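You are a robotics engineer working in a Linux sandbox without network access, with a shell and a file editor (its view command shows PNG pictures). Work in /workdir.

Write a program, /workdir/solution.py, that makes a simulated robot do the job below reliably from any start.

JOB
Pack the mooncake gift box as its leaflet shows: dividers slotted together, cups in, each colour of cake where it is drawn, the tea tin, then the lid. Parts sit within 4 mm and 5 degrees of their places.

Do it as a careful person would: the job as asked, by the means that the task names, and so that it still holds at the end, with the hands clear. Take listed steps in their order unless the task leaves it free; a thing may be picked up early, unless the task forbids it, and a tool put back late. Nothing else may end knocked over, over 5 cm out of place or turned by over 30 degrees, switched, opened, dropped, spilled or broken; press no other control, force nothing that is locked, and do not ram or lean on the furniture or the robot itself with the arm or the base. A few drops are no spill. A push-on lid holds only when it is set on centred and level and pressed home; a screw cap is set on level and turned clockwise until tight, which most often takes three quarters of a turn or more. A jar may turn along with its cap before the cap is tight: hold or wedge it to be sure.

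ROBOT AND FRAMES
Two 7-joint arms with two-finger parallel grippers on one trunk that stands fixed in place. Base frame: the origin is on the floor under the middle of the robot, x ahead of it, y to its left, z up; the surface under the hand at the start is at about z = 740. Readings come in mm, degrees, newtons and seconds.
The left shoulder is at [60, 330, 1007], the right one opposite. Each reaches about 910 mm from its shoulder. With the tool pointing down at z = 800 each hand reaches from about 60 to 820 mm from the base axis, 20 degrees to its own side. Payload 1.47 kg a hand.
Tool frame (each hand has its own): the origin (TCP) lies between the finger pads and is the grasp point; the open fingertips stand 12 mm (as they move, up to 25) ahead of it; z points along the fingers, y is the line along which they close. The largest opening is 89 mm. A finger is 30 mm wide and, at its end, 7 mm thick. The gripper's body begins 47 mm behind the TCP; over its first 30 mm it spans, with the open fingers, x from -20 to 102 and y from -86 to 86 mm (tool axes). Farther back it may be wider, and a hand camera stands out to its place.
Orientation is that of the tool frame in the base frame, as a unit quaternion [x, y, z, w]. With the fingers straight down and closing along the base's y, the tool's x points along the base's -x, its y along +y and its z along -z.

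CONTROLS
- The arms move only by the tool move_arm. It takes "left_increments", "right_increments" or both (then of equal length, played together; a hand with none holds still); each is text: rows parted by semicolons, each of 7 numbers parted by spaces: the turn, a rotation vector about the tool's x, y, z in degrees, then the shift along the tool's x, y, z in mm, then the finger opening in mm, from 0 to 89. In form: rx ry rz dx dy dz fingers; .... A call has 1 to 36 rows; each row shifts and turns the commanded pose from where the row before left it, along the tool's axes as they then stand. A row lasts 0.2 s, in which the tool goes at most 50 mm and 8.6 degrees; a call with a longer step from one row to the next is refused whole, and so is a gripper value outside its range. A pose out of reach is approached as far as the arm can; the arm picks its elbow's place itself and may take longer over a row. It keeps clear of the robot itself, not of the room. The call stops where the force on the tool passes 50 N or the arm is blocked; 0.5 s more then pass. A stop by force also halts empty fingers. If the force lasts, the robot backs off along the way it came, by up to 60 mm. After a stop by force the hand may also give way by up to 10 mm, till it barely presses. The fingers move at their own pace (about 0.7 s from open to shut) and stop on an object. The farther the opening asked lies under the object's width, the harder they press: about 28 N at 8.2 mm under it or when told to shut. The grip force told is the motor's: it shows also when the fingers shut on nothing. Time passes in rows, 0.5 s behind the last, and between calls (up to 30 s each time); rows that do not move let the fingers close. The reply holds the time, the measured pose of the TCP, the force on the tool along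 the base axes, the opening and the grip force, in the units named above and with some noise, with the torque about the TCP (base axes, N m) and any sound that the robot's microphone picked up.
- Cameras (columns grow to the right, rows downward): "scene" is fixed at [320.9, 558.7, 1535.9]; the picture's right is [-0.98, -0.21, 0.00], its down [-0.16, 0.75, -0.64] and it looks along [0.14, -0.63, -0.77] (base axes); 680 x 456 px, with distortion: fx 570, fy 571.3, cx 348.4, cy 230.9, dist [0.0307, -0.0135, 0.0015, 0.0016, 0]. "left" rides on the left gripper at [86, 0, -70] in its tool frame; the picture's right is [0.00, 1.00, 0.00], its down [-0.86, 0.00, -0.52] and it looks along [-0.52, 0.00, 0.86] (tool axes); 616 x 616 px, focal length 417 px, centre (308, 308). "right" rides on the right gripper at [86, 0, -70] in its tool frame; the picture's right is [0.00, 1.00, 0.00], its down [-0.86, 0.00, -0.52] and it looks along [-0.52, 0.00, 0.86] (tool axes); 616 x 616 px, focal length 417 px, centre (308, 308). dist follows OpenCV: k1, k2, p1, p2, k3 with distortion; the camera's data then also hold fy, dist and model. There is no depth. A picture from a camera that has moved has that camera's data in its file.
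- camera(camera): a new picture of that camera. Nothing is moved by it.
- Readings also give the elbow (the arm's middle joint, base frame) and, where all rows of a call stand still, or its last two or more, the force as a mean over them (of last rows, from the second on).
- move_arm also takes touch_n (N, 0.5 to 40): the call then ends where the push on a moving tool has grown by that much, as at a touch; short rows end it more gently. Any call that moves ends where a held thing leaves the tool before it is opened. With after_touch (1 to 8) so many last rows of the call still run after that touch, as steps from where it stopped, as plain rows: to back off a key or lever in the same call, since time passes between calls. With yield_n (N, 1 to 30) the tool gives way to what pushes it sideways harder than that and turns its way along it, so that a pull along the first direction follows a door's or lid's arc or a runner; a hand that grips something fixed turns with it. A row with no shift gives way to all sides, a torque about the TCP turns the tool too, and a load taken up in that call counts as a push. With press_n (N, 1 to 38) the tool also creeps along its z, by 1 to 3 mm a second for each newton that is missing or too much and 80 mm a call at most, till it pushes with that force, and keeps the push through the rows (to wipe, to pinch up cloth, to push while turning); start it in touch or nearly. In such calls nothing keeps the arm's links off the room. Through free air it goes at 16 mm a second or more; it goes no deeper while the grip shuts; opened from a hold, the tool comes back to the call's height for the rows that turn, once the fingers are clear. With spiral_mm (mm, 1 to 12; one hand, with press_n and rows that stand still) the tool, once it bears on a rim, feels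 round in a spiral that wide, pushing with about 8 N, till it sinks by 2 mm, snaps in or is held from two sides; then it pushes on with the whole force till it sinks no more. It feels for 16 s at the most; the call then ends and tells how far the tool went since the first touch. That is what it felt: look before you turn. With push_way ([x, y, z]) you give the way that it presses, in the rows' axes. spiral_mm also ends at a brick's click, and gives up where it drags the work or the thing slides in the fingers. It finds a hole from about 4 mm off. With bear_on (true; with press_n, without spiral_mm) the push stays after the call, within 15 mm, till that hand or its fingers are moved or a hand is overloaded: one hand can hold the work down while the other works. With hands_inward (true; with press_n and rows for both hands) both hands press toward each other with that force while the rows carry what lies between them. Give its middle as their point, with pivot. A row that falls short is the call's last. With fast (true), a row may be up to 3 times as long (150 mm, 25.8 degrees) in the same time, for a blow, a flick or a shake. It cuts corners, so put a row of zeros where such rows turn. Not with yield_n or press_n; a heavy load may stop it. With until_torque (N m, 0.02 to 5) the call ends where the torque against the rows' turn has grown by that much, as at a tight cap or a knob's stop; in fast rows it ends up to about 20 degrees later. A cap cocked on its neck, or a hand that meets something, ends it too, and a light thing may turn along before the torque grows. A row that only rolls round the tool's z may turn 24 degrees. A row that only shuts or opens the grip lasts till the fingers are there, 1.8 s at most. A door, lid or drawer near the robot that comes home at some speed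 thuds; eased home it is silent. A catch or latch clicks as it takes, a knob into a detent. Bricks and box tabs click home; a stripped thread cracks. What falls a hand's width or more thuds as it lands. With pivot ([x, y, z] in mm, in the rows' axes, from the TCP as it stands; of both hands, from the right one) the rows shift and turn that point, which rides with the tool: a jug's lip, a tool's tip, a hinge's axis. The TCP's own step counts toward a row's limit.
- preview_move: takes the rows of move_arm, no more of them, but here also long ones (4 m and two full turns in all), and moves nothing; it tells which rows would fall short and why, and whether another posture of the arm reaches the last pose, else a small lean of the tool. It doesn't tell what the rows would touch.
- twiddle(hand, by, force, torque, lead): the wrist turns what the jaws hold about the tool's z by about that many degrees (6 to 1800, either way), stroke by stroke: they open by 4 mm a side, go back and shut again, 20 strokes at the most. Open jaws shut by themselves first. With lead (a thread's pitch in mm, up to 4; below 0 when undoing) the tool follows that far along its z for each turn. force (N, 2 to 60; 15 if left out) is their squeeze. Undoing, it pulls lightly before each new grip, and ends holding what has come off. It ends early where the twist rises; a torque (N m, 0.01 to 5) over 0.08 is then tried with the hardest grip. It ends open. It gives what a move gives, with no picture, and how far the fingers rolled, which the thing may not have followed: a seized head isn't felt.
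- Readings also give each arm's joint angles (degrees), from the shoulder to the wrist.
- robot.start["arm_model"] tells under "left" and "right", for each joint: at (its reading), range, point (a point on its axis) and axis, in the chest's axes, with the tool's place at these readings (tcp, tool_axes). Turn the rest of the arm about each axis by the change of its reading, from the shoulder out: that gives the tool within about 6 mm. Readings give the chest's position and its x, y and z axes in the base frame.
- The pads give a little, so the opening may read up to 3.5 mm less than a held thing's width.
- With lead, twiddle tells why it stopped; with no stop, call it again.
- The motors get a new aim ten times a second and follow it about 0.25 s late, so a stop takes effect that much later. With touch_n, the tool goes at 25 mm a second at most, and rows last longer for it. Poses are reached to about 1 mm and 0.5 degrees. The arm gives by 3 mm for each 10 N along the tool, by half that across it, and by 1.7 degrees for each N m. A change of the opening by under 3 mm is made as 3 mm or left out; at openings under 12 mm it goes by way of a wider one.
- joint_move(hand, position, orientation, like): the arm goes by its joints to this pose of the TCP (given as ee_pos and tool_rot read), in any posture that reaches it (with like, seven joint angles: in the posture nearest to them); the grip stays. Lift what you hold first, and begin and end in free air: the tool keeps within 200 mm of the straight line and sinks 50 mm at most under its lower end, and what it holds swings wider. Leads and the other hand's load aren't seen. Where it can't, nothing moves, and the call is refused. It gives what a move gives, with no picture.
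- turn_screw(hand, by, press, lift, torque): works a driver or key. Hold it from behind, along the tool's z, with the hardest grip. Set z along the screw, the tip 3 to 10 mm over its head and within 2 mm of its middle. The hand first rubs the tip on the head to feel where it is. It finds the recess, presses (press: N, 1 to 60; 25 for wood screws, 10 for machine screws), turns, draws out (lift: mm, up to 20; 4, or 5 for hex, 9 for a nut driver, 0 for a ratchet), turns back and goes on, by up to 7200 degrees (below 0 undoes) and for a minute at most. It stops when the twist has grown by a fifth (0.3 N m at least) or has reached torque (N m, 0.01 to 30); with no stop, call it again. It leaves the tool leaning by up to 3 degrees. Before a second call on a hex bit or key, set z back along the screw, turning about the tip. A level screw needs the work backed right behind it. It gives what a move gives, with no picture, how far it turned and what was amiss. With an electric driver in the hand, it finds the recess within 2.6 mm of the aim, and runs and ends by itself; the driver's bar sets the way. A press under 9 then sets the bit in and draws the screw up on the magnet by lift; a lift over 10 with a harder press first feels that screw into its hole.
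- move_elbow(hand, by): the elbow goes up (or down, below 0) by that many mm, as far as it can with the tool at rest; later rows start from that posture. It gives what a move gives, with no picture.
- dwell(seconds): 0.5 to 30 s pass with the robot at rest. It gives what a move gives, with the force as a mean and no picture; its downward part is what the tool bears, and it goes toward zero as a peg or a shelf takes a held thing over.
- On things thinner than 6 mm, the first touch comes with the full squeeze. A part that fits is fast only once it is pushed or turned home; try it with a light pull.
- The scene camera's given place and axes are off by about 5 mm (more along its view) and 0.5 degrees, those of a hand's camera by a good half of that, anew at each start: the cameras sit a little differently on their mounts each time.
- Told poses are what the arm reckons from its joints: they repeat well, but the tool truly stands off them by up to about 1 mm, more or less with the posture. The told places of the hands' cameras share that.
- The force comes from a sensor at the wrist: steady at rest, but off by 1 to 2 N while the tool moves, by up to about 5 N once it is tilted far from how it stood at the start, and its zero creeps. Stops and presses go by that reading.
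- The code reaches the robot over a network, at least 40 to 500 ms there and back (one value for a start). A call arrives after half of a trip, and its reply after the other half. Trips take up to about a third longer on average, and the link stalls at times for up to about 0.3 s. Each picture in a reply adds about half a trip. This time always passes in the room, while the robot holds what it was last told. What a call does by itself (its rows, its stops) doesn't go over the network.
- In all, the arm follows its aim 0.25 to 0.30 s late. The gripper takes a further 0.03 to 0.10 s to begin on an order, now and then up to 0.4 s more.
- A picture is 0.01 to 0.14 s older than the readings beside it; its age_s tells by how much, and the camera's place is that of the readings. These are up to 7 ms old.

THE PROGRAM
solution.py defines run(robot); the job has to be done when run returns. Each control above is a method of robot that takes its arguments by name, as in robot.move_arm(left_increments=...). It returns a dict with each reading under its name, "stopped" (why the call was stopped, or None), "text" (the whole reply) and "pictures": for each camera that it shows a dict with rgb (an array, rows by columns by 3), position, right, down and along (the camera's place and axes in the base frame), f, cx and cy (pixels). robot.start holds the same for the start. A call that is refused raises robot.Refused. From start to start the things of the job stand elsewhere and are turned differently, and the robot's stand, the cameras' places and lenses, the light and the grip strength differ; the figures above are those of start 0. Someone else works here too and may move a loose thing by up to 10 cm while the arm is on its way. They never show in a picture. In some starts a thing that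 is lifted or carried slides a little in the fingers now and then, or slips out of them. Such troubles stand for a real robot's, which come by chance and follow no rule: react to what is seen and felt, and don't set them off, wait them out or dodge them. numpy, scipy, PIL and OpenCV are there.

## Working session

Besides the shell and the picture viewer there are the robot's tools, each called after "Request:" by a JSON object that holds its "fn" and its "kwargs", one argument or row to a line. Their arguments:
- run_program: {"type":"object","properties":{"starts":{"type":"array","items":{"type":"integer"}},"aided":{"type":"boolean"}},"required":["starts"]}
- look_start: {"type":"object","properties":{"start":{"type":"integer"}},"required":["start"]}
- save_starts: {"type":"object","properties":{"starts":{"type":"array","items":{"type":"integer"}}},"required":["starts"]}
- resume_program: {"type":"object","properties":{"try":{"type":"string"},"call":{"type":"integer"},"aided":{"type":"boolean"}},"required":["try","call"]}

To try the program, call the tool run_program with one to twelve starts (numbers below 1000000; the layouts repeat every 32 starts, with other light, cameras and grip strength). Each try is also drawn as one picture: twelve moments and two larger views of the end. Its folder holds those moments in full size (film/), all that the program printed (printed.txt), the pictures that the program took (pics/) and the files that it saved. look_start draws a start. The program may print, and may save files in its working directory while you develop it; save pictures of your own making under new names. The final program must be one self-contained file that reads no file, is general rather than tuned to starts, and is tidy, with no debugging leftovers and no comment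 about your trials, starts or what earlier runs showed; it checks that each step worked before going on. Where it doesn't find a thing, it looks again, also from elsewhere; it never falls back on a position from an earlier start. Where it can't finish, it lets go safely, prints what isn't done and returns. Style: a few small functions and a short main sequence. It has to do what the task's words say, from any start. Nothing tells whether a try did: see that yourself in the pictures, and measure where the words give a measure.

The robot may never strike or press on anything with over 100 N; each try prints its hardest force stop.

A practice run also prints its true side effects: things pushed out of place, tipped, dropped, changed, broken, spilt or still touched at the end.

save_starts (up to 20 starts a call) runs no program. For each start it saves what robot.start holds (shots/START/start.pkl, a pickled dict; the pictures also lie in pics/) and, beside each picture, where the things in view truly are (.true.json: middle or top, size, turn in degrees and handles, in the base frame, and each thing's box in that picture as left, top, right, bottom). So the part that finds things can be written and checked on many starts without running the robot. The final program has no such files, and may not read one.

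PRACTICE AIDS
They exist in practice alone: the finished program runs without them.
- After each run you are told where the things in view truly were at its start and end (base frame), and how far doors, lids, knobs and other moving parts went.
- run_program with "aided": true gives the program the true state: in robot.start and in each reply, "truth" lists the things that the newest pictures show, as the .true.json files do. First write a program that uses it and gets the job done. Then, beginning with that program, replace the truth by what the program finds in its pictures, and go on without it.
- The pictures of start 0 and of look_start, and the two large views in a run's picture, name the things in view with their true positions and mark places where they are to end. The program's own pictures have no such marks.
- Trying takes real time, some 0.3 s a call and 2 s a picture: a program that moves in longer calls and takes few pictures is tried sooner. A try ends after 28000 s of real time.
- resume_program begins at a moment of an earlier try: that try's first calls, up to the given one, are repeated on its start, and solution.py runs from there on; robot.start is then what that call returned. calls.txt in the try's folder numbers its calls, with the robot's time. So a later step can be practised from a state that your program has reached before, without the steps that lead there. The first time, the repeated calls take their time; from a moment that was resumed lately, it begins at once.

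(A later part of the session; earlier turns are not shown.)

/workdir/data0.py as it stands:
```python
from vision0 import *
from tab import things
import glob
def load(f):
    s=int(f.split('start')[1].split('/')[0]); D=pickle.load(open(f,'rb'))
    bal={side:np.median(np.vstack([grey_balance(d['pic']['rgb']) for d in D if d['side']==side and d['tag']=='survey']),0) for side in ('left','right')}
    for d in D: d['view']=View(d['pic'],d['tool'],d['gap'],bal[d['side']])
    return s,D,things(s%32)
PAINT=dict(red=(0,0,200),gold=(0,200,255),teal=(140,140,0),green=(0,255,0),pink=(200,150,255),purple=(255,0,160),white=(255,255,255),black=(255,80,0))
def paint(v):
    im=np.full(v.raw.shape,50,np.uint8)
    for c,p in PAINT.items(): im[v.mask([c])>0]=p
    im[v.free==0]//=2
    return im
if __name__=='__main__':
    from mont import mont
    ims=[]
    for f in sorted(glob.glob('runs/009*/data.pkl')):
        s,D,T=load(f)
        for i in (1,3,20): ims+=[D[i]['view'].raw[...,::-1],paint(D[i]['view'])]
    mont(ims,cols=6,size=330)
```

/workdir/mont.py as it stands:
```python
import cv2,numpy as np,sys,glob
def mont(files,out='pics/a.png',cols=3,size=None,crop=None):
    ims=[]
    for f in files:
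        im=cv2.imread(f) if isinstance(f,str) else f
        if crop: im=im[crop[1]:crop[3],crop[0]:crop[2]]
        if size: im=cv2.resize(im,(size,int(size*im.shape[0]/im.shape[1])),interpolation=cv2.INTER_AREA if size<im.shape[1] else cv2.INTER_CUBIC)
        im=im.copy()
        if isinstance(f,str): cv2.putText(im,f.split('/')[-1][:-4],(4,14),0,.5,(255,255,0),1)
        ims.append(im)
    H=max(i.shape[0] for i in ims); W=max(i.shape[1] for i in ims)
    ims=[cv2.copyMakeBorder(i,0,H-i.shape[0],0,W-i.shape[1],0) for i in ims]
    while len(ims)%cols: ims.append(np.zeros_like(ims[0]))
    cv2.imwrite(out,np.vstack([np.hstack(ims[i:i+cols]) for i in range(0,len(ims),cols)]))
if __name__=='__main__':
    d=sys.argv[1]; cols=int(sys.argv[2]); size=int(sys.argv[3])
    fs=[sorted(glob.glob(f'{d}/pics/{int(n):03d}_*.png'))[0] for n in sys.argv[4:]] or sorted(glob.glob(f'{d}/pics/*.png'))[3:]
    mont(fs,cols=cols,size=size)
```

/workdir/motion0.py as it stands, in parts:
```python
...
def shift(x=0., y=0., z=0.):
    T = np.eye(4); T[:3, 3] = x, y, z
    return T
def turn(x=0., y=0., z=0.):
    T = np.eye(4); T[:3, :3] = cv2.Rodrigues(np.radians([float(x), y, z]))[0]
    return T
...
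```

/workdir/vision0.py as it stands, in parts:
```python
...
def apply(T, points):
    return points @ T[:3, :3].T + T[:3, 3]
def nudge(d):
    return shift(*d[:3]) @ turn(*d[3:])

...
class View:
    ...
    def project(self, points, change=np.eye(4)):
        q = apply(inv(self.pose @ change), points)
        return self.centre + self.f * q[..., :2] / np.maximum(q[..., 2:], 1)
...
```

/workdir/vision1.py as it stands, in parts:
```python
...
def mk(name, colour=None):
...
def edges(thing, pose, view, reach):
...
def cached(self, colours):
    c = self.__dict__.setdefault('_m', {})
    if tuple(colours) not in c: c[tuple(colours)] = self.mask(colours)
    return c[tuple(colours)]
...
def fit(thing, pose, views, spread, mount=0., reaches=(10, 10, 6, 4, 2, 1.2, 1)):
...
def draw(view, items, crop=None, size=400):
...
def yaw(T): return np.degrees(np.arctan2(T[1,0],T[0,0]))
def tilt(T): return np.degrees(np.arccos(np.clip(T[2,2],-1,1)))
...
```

View /workdir/pics/a.png

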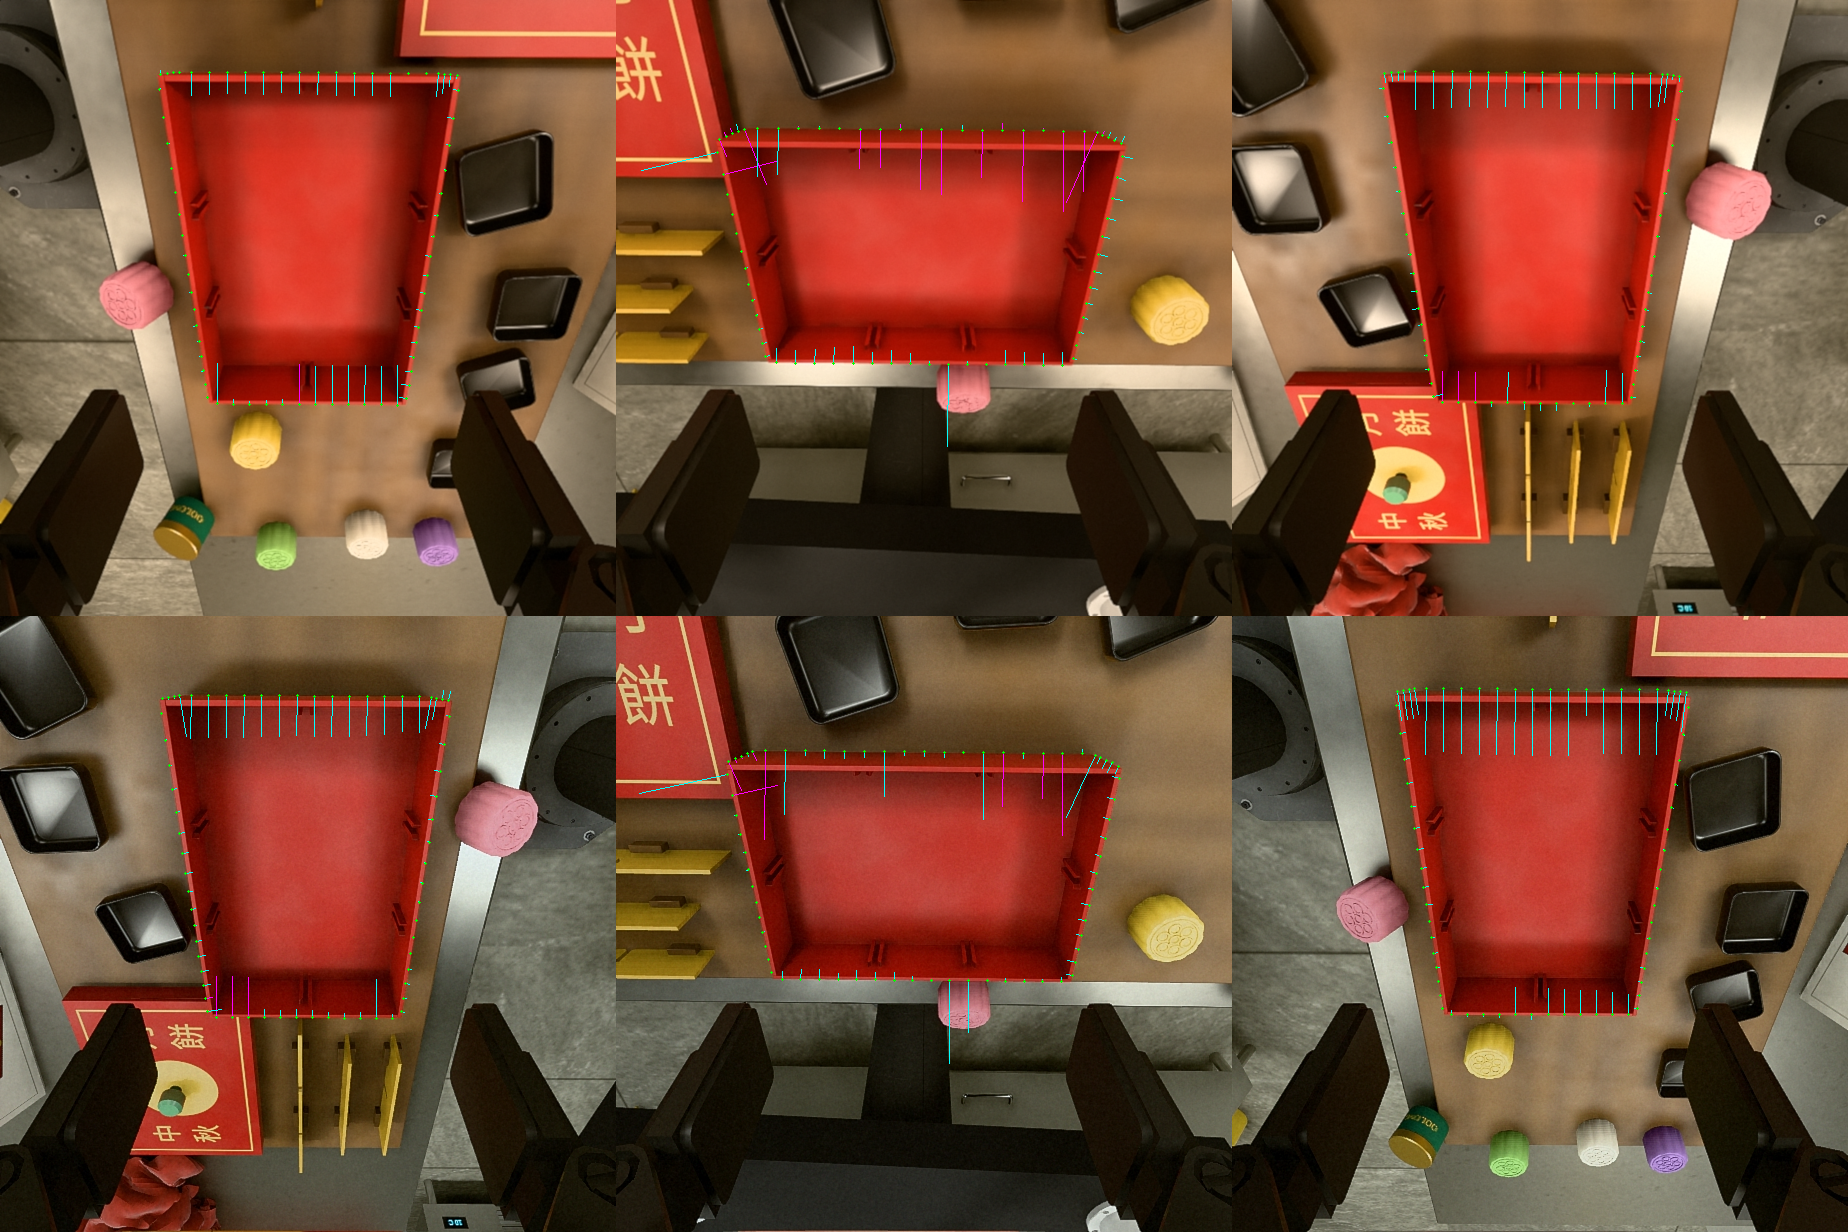

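```bash
cd /workdir && cat > t2.py <<'E'
from vision1 import *
import sys
def calib(s,D,T):
    b=[t for t in T if t['name']=='mooncake box'][0]; box=mk(b['name'])
    P=shift(*b['centre'])@turn(z=b['yaw']+90)
    for side in ('left','right'):
        V=[d['view'] for d in D if d['tag']=='box' and d['side']==side]
        Q,sc,x,rms=fit(box,P,V,[10,10,0,0,0,5],1)
        for d in D:
            if d['side']==side: d['view'].pose=d['view'].pose@nudge(x[6:12])
def colour(v,c):
    u=v.project(np.array(c,float)); x,y=np.int32(u)
    return max(['gold','green','pink','purple','white'],key=lambda k:v.cached([k])[y-25:y+25,x-25:x+25].mean())
if __name__=='__main__':
  ims=[]
  for f in sorted(glob.glob('runs/009*/data.pkl')):
    s,D,T=load(f); calib(s,D,T)
    for a,b in zip(D[12::2],D[13::2]):
        name,c,_=a['tag']
        if name not in sys.argv[1:]: continue
        t=[t for t in T if t['centre']==c][0]; V=[a['view'],b['view']]
        th=mk(name,colour(V[0],c))
        R=[]
        for tx,ty in ((0,0),(25,0),(-25,0),(0,25),(0,-25)):
            P=shift(*c)@turn(tx,ty)@turn(z=t['yaw'])
            R.append(fit(th,P,V,[10,10,10,15,15,20*(name=='cake cup')],reaches=(6,6,4,3,2,1.2,1,.7,.7)))
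        Q,sc,x,rms=max(R,key=lambda r:sum(r[1]))
        print(s,name,th.colours,c,Q[:3,3]-c,'tilt',round(tilt(Q),1),t['tilt'],'yaw',round((yaw(Q)-t['yaw']+45)%90-45,1),np.round(sc,2),x[12].round(2),round(rms,2),np.round([tilt(r[0]) for r in R]))
        if t['tilt'] or min(sc)<.7: ims+=[draw(v,[(th,Q)],crop=100,size=300) for v in V]
  mont(ims[:36],cols=6)
E
python3 t2.py mooncake 'tea tin'
```

```text
11 mooncake ['gold'] [489.0, -518.0, 767.0] [0.35 0.7  2.64] tilt 3.0 0 yaw -0.0 [0.66 0.69] 0.23 0.85 [ 3.  5. 21. 18.  4.]
11 mooncake ['green'] [616.0, -502.0, 767.0] [0.08 0.74 1.96] tilt 2.7 0 yaw 0.0 [0.7  0.67] 0.31 0.91 [ 3.  3. 21.  3.  3.]
11 tea tin ['gold', 'teal'] [467.0, -434.0, 772.0] [-0.79  0.63 -0.54] tilt 1.8 0 yaw -0.3 [0.83 0.88] 0.07 0.59 [ 2.  2.  2. 22.  2.]
11 mooncake ['white'] [631.0, -328.0, 767.0] [-0.57  0.67  1.63] tilt 5.6 0 yaw 0.1 [0.65 0.47] 0.26 0.9 [ 6.  7. 22. 26.  7.]
11 mooncake ['pink'] [446.0, -314.0, 763.0] [-0.2   0.1   0.99] tilt 26.5 26 yaw -2.7 [0.75 0.82] 0.49 0.79 [26. 26. 26. 38. 27.]
11 mooncake ['purple'] [452.0, -230.0, 763.0] [0.14 0.75 1.36] tilt 25.3 23 yaw 0.1 [0.72 0.76] 0.26 0.81 [25. 24. 24. 37. 25.]
13 mooncake ['purple'] [551.0, -392.0, 763.0] [0.08 0.14 0.07] tilt 25.8 23 yaw -8.7 [0.78 0.82] 0.35 0.74 [25. 26. 39. 26. 26.]
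13 mooncake ['green'] [627.0, -337.0, 767.0] [ 0.02 -0.4   1.64] tilt 4.5 0 yaw -0.4 [0.68 0.65] 0.2 0.9 [ 3.  4.  2. 25.  4.]
13 tea tin ['gold', 'teal'] [503.0, -255.0, 772.0] [ 0.16 -0.18 -1.01] tilt 2.1 0 yaw -0.4 [0.8  0.78] -0.49 0.67 [ 3.  2.  3. 20.  2.]
13 mooncake ['gold'] [637.0, -224.0, 767.0] [-1.04  1.03  0.64] tilt 6.7 0 yaw 0.3 [0.67 0.7 ] 0.27 0.87 [ 6.  6. 22. 25.  7.]
13 mooncake ['pink'] [498.0, -175.0, 767.0] [-0.06 -0.18  1.23] tilt 5.8 0 yaw -0.1 [0.65 0.6 ] 0.11 0.8 [ 6.  6. 13. 23.  6.]
13 mooncake ['white'] [611.0, -155.0, 767.0] [-1.87 -0.91  1.53] tilt 24.3 0 yaw -2.7 [0.63 0.47] 0.09 0.85 [ 5. 11. 21. 24.  7.]
23 mooncake ['green'] [619.0, -476.0, 764.0] [ 0.69 -0.34  0.7 ] tilt 29.8 29 yaw 4.5 [0.76 0.79] 0.28 0.83 [29. 30. 38. 21. 29.]
23 mooncake ['purple'] [484.0, -434.0, 767.0] [0.32 0.34 1.64] tilt 3.4 0 yaw 0.4 [0.65 0.76] 0.25 0.83 [ 3.  3. 20.  1.  5.]
23 mooncake ['gold'] [550.0, -343.0, 767.0] [ 0.34 -0.52  1.57] tilt 6.1 0 yaw -0.6 [0.67 0.68] 0.07 0.81 [ 6.  6. 23.  3.  6.]
23 tea tin ['gold', 'teal'] [477.0, -340.0, 772.0] [ 0.19 -0.41  0.  ] tilt 2.3 0 yaw -0.4 [0.83 0.75] -0.3 0.73 [ 2.  2. 20.  2.  2.]
23 mooncake ['white'] [434.0, -263.0, 764.0] [ 0.31 -0.47  0.67] tilt 26.5 26 yaw 0.1 [0.72 0.66] 0.35 0.8 [26. 26. 27. 34. 28.]
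23 mooncake ['pink'] [441.0, -166.0, 764.0] [0.09 0.4  1.19] tilt 31.2 29 yaw 2.1 [0.74 0.74] 0.22 0.75 [31. 25. 32. 33. 32.]
4 mooncake ['green'] [580.0, -353.0, 767.0] [-1.41 -1.09  0.51] tilt 3.8 0 yaw 0.6 [0.68 0.73] 0.27 0.85 [ 3.  4. 26.  4.  3.]
4 mooncake ['purple'] [759.0, -331.0, 767.0] [-1.39  0.03  1.18] tilt 3.9 0 yaw 0.1 [0.72 0.71] 0.18 0.9 [ 4.  4. 18.  2.  4.]
4 tea tin ['gold', 'teal'] [479.0, -326.0, 767.0] [-1.96 -0.23 -1.38] tilt 17.6 18 yaw -0.2 [0.83 0.8 ] -0.32 0.71 [18. 18. 17. 35. 18.]
4 mooncake ['white'] [679.0, -323.0, 767.0] [-0.44  1.18  7.5 ] tilt 1.6 0 yaw -0.0 [0.81 0.31] 0.08 0.82 [ 2.  6. 23. 25.  7.]
4 mooncake ['gold'] [556.0, -183.0, 767.0] [-0.55  1.94  0.92] tilt 3.6 0 yaw -0.0 [0.56 0.63] 0.23 0.88 [ 4.  6.  4. 29.  7.]
4 mooncake ['pink'] [465.0, -37.0, 762.0] [-0.93  0.46  0.53] tilt 22.8 22 yaw 4.3 [0.67 0.74] 0.21 0.67 [23. 23. 23. 38. 23.]
5 mooncake ['purple'] [519.0, -364.0, 764.0] [-0.04 -0.32  0.01] tilt 29.1 28 yaw 2.9 [0.76 0.82] 0.45 0.74 [29. 29. 37. 29. 28.]
5 mooncake ['green'] [645.0, -342.0, 767.0] [0.87 0.49 0.77] tilt 4.6 0 yaw 0.7 [0.66 0.7 ] 0.17 0.83 [ 1.  4. 23.  5.  3.]
5 tea tin ['gold', 'teal'] [508.0, -229.0, 772.0] [ 0.33 -0.08 -0.15] tilt 2.3 0 yaw 0.3 [0.74 0.88] -0.38 0.68 [ 2.  2. 16.  8.  2.]
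5 mooncake ['gold'] [625.0, -216.0, 767.0] [0.85 0.15 1.58] tilt 4.6 0 yaw 0.0 [0.68 0.7 ] 0.31 0.96 [ 5.  6. 21. 21.  6.]
5 mooncake ['pink'] [486.0, -154.0, 767.0] [0.79 0.43 1.7 ] tilt 4.2 0 yaw -0.0 [0.66 0.74] 0.11 0.92 [ 4.  4.  2. 22.  5.]
5 mooncake ['white'] [617.0, -135.0, 767.0] [ 0.2  -0.32  1.27] tilt 6.6 0 yaw 1.0 [0.67 0.5 ] 0.19 0.88 [ 6.  7. 21. 24.  7.]
6 mooncake ['green'] [504.0, -390.0, 763.0] [0.1  0.09 1.35] tilt 24.5 22 yaw -2.2 [0.72 0.78] 0.22 0.75 [24. 24. 36. 24. 25.]
6 mooncake ['purple'] [339.0, -325.0, 763.0] [ 0.55 -0.46  1.34] tilt 24.3 24 yaw 6.8 [0.71 0.74] 0.3 0.8 [23. 24. 28. 29. 24.]
6 mooncake ['gold'] [528.0, -247.0, 767.0] [-0.33 -0.13  1.44] tilt 6.1 0 yaw -0.2 [0.65 0.66] 0.28 0.93 [ 6.  7. 26.  6.  7.]
6 tea tin ['gold', 'teal'] [417.0, -241.0, 772.0] [-0.15  0.02  0.21] tilt 1.6 0 yaw 0.3 [0.85 0.75] -0.27 0.6 [ 2.  1. 21.  2.  2.]
6 mooncake ['pink'] [382.0, -151.0, 767.0] [1.29 0.17 1.84] tilt 5.8 0 yaw 1.1 [0.63 0.67] 0.21 0.89 [ 3.  6. 25.  6.  5.]
6 mooncake ['white'] [373.0, -26.0, 764.0] [-0.34  0.09  2.3 ] tilt 29.4 31 yaw 1.7 [0.56 0.37] 0.18 0.83 [15. 31. 30. 24. 29.]
```

View /workdir/pics/a.png

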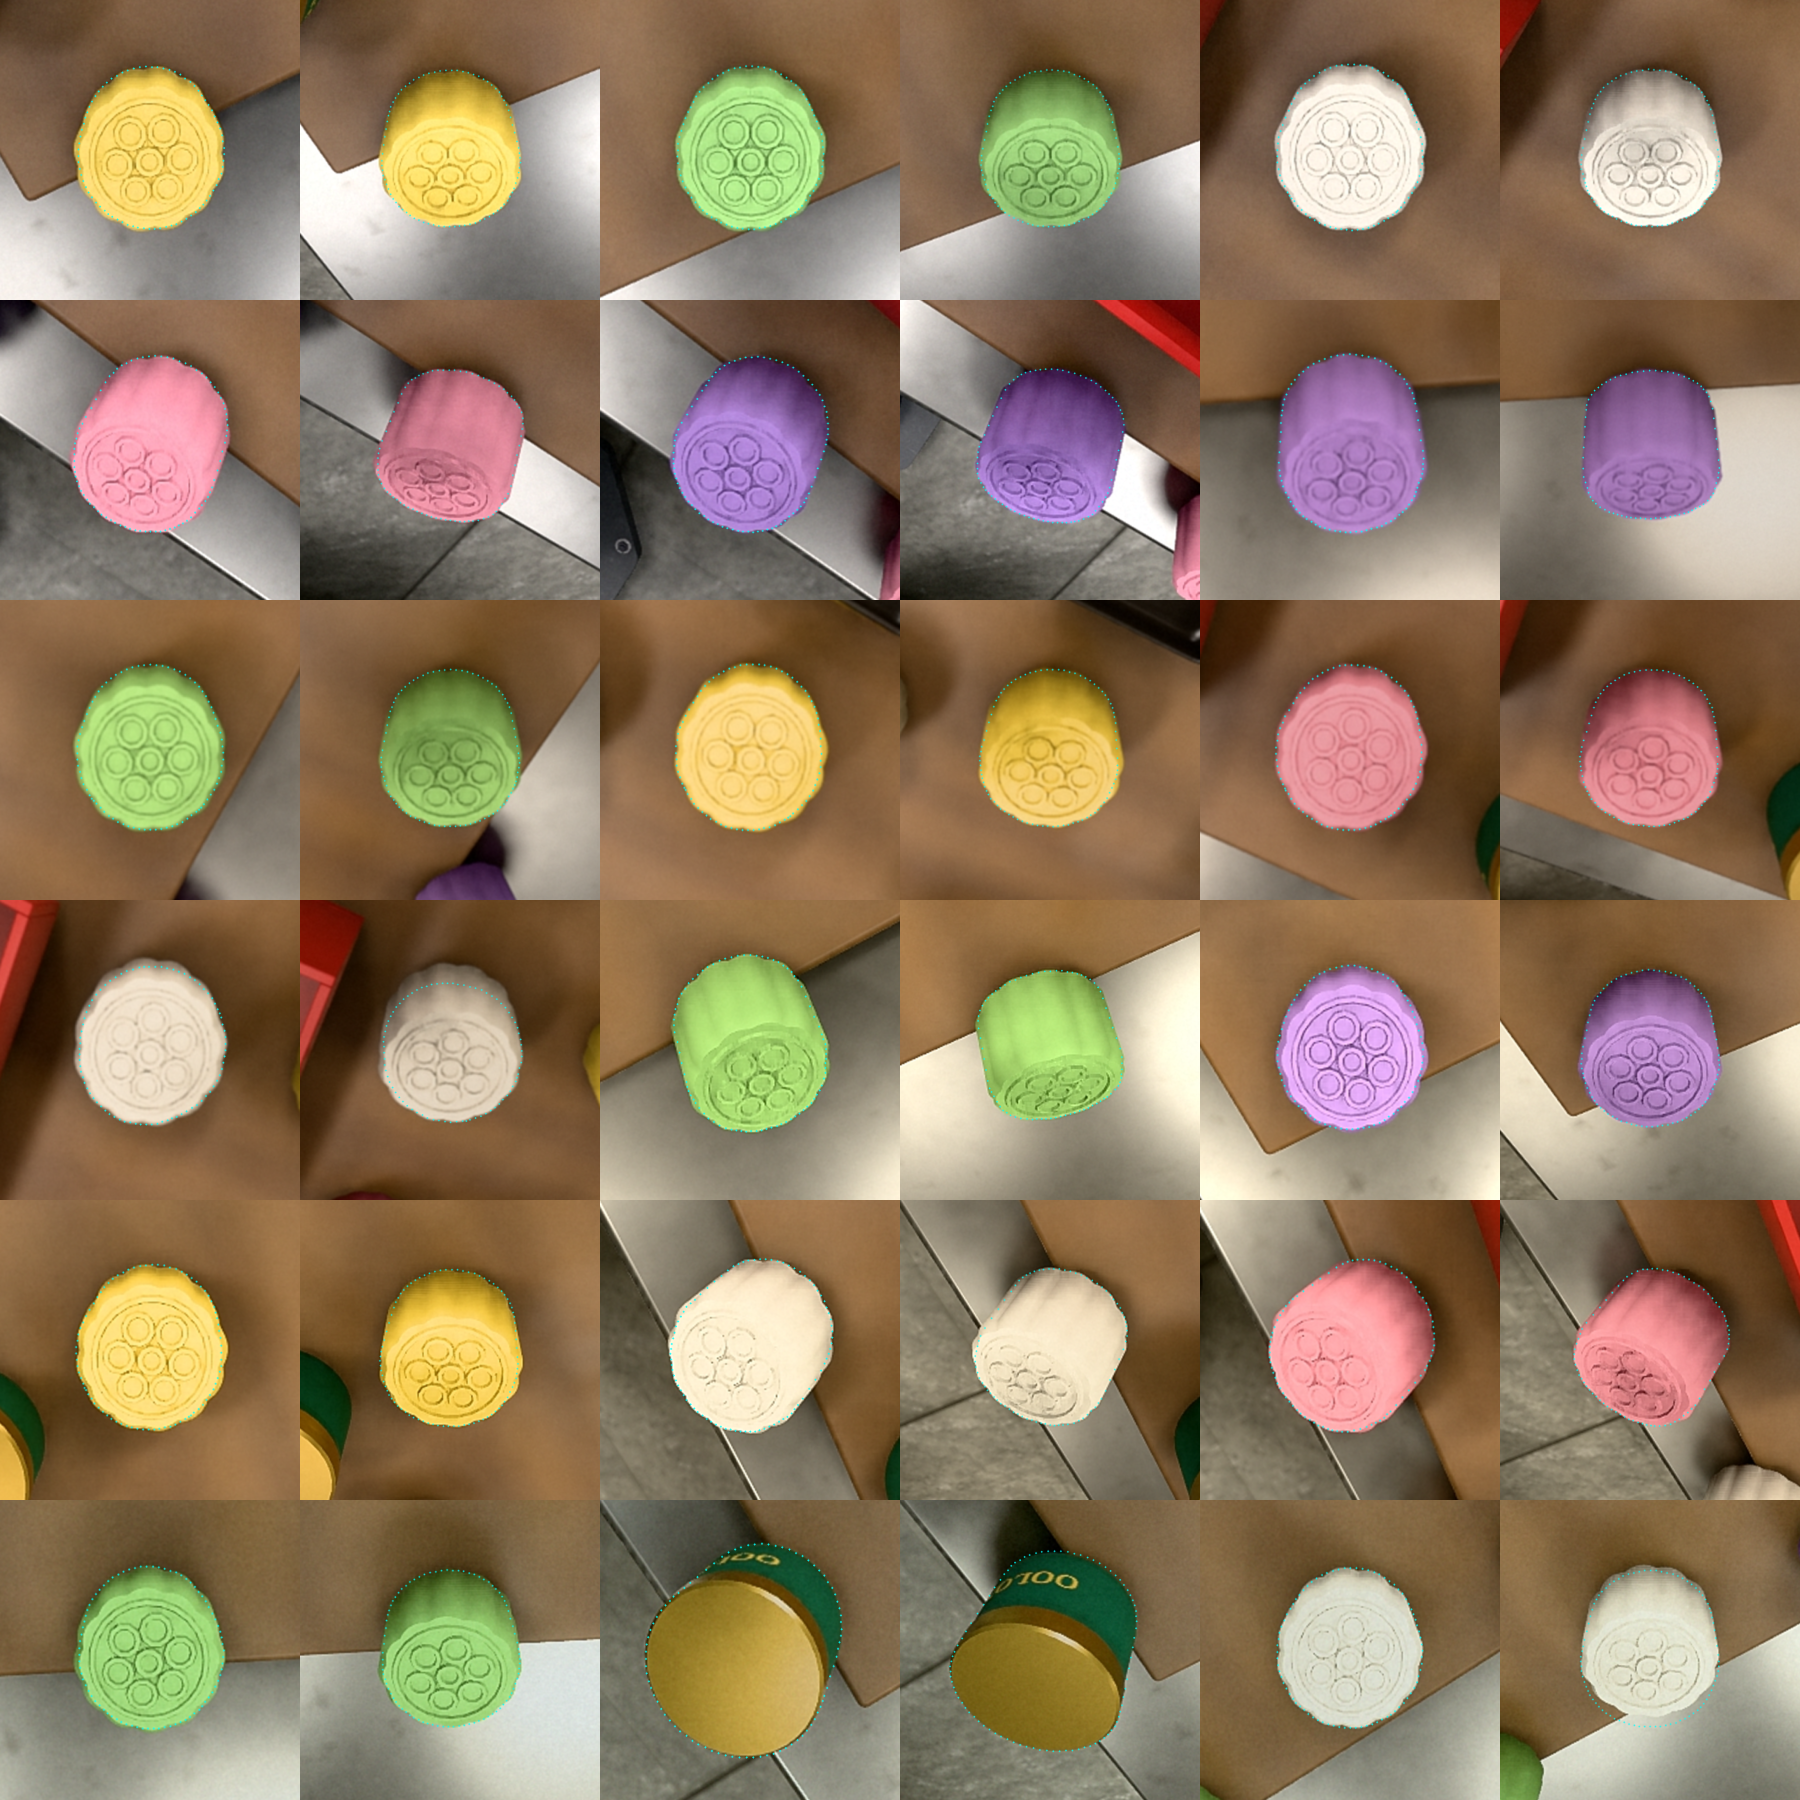

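```bash
cd /workdir && cat > t3.py <<'E'
from t2 import *
from scipy.optimize import minimize
items={}
for f in sorted(glob.glob('runs/009*/data.pkl')):
    s,D,T=load(f); calib(s,D,T)
    for a,b in zip(D[12::2],D[13::2]):
        name,c,_=a['tag']
        t=[t for t in T if t['centre']==c][0]; V=[a['view'],b['view']]
        th=mk(name,colour(V[0],c))
        if t['tilt'] or th.colours==['white']: continue
        z={'mooncake':767.5,'cake cup':761,'tea tin':772.5}[name]
        P=shift(c[0],c[1],z)@turn(z=t['yaw'])
        Q,sc,x,rms=fit(th,P,V,[10,10,0,0,0,20*(name=='cake cup')],reaches=(4,3,2,1.2,1,.7,.7))
        if name=='cake cup': print(s,Q[:3,3]-c,np.round(sc,2),round((yaw(Q)-t['yaw']+45)%90-45,1),x[12].round(2),rms.round(2))
        items.setdefault(name,[]).append((th,Q,V))
ims=[]
for name,L in items.items():
    # residual in mm against height of the outline point
    R=[]
    for th,Q,V in L:
        for v in V:
            p,n,uv,tr=edges(th,Q,v,4)
            r=((uv-v.project(apply(Q,p)))*n).sum(1)*np.linalg.norm(v.pose[:3,3]-Q[:3,3])/v.f
            R+=list(zip(p[:,2],r,tr,np.minimum(abs(p[:,0]),abs(p[:,1]))))
    R=np.array(R); R=R[R[:,2]>.6]
    print(name)
    for z in np.unique(R[:,0].round(0)):
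        m=R[:,0].round(0)==z
        if m.sum()>20: print('  ',z,m.sum(),np.median(R[m,1]).round(2),R[m,1].std().round(2), np.median(R[m&(R[:,3]>21),1]).round(2) if name=='cake cup' else '')
for th,Q,V in items['cake cup'][:12]: ims+=[draw(v,[(th,Q)],crop=100,size=300) for v in V]
mont(ims,cols=6)
E
python3 t3.py
```

```text
11 [-0.69  0.49  0.  ] [0.6  0.67] 2.9 -0.6 0.9
11 [0.35 0.33 0.  ] [0.7  0.67] 0.5 -0.84 0.76
11 [0.18 1.24 0.  ] [0.57 0.57] -0.7 -0.16 0.99
11 [0.17 0.67 0.  ] [0.6  0.65] -2.8 -0.71 0.92
13 [ 0.1  -1.61  0.  ] [0.44 0.51] 0.1 -0.35 0.88
13 [ 0.42 -0.42  0.  ] [0.43 0.54] -0.2 -0.68 0.73
13 [ 0.63 -0.92  0.  ] [0.5  0.65] -0.4 -0.67 0.75
13 [-0.09 -1.05  0.  ] [0.62 0.69] -0.9 -0.89 0.65
13 [ 0.29 -0.83  0.  ] [0.56 0.54] -0.2 -0.79 0.71
23 [1.26 0.95 0.  ] [0.57 0.65] -0.3 -0.72 0.8
23 [-0.05  1.3   0.  ] [0.61 0.66] -0.8 -0.72 0.74
23 [1.23 0.35 0.  ] [0.45 0.6 ] 0.1 -0.33 0.81
23 [ 1.2  -0.92  0.  ] [0.73 0.77] 0.1 -1.13 0.54
4 [-0.31  1.91  0.  ] [0.54 0.37] -0.5 -0.3 0.92
4 [0.87 1.07 0.  ] [0.67 0.63] -0.7 -0.77 0.65
4 [1.03 2.34 0.  ] [0.46 0.62] 1.1 -0.44 0.77
4 [0.73 1.52 0.  ] [0.53 0.73] -0.6 -0.24 0.64
4 [0.86 2.03 0.  ] [0.58 0.68] -0.5 -0.33 0.65
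5 [0.84 1.36 0.  ] [0.46 0.63] 0.4 -0.49 0.76
5 [-0.02 -1.12  0.  ] [0.61 0.67] 0.1 -1.04 0.7
5 [ 0.87 -0.71  0.  ] [0.5  0.59] 3.6 -0.73 0.81
5 [-0.25 -0.88  0.  ] [0.41 0.5 ] 2.2 -0.44 0.84
6 [0.11 0.84 0.  ] [0.53 0.61] 0.0 -0.63 0.85
6 [0.02 1.47 0.  ] [0.76 0.64] 0.4 -0.69 0.8
6 [-1.14  0.63  0.  ] [0.65 0.66] -0.0 -0.23 0.81
6 [-0.6   0.77  0.  ] [0.68 0.73] 0.6 -0.47 0.75
mooncake
   -16.0 775 0.52 0.64 
   -12.0 30 0.83 0.47 
   -6.0 30 0.83 0.37 
   -0.0 29 0.8 0.35 
   6.0 30 0.77 0.38 
   9.0 804 0.88 0.52 
   11.0 30 1.27 0.6 
   12.0 24 0.33 0.68 
   14.0 30 1.18 0.55 
   16.0 567 0.47 0.44 
cake cup
   -9.0 252 -0.22 0.51 -0.1
   9.0 3825 -0.73 0.89 -0.76
tea tin
   -21.0 61 -0.71 0.46 
   -20.0 124 -0.67 0.44 
   10.0 42 -0.2 0.65 
   20.0 314 -0.43 0.43 
   21.0 156 -0.42 0.43 
```

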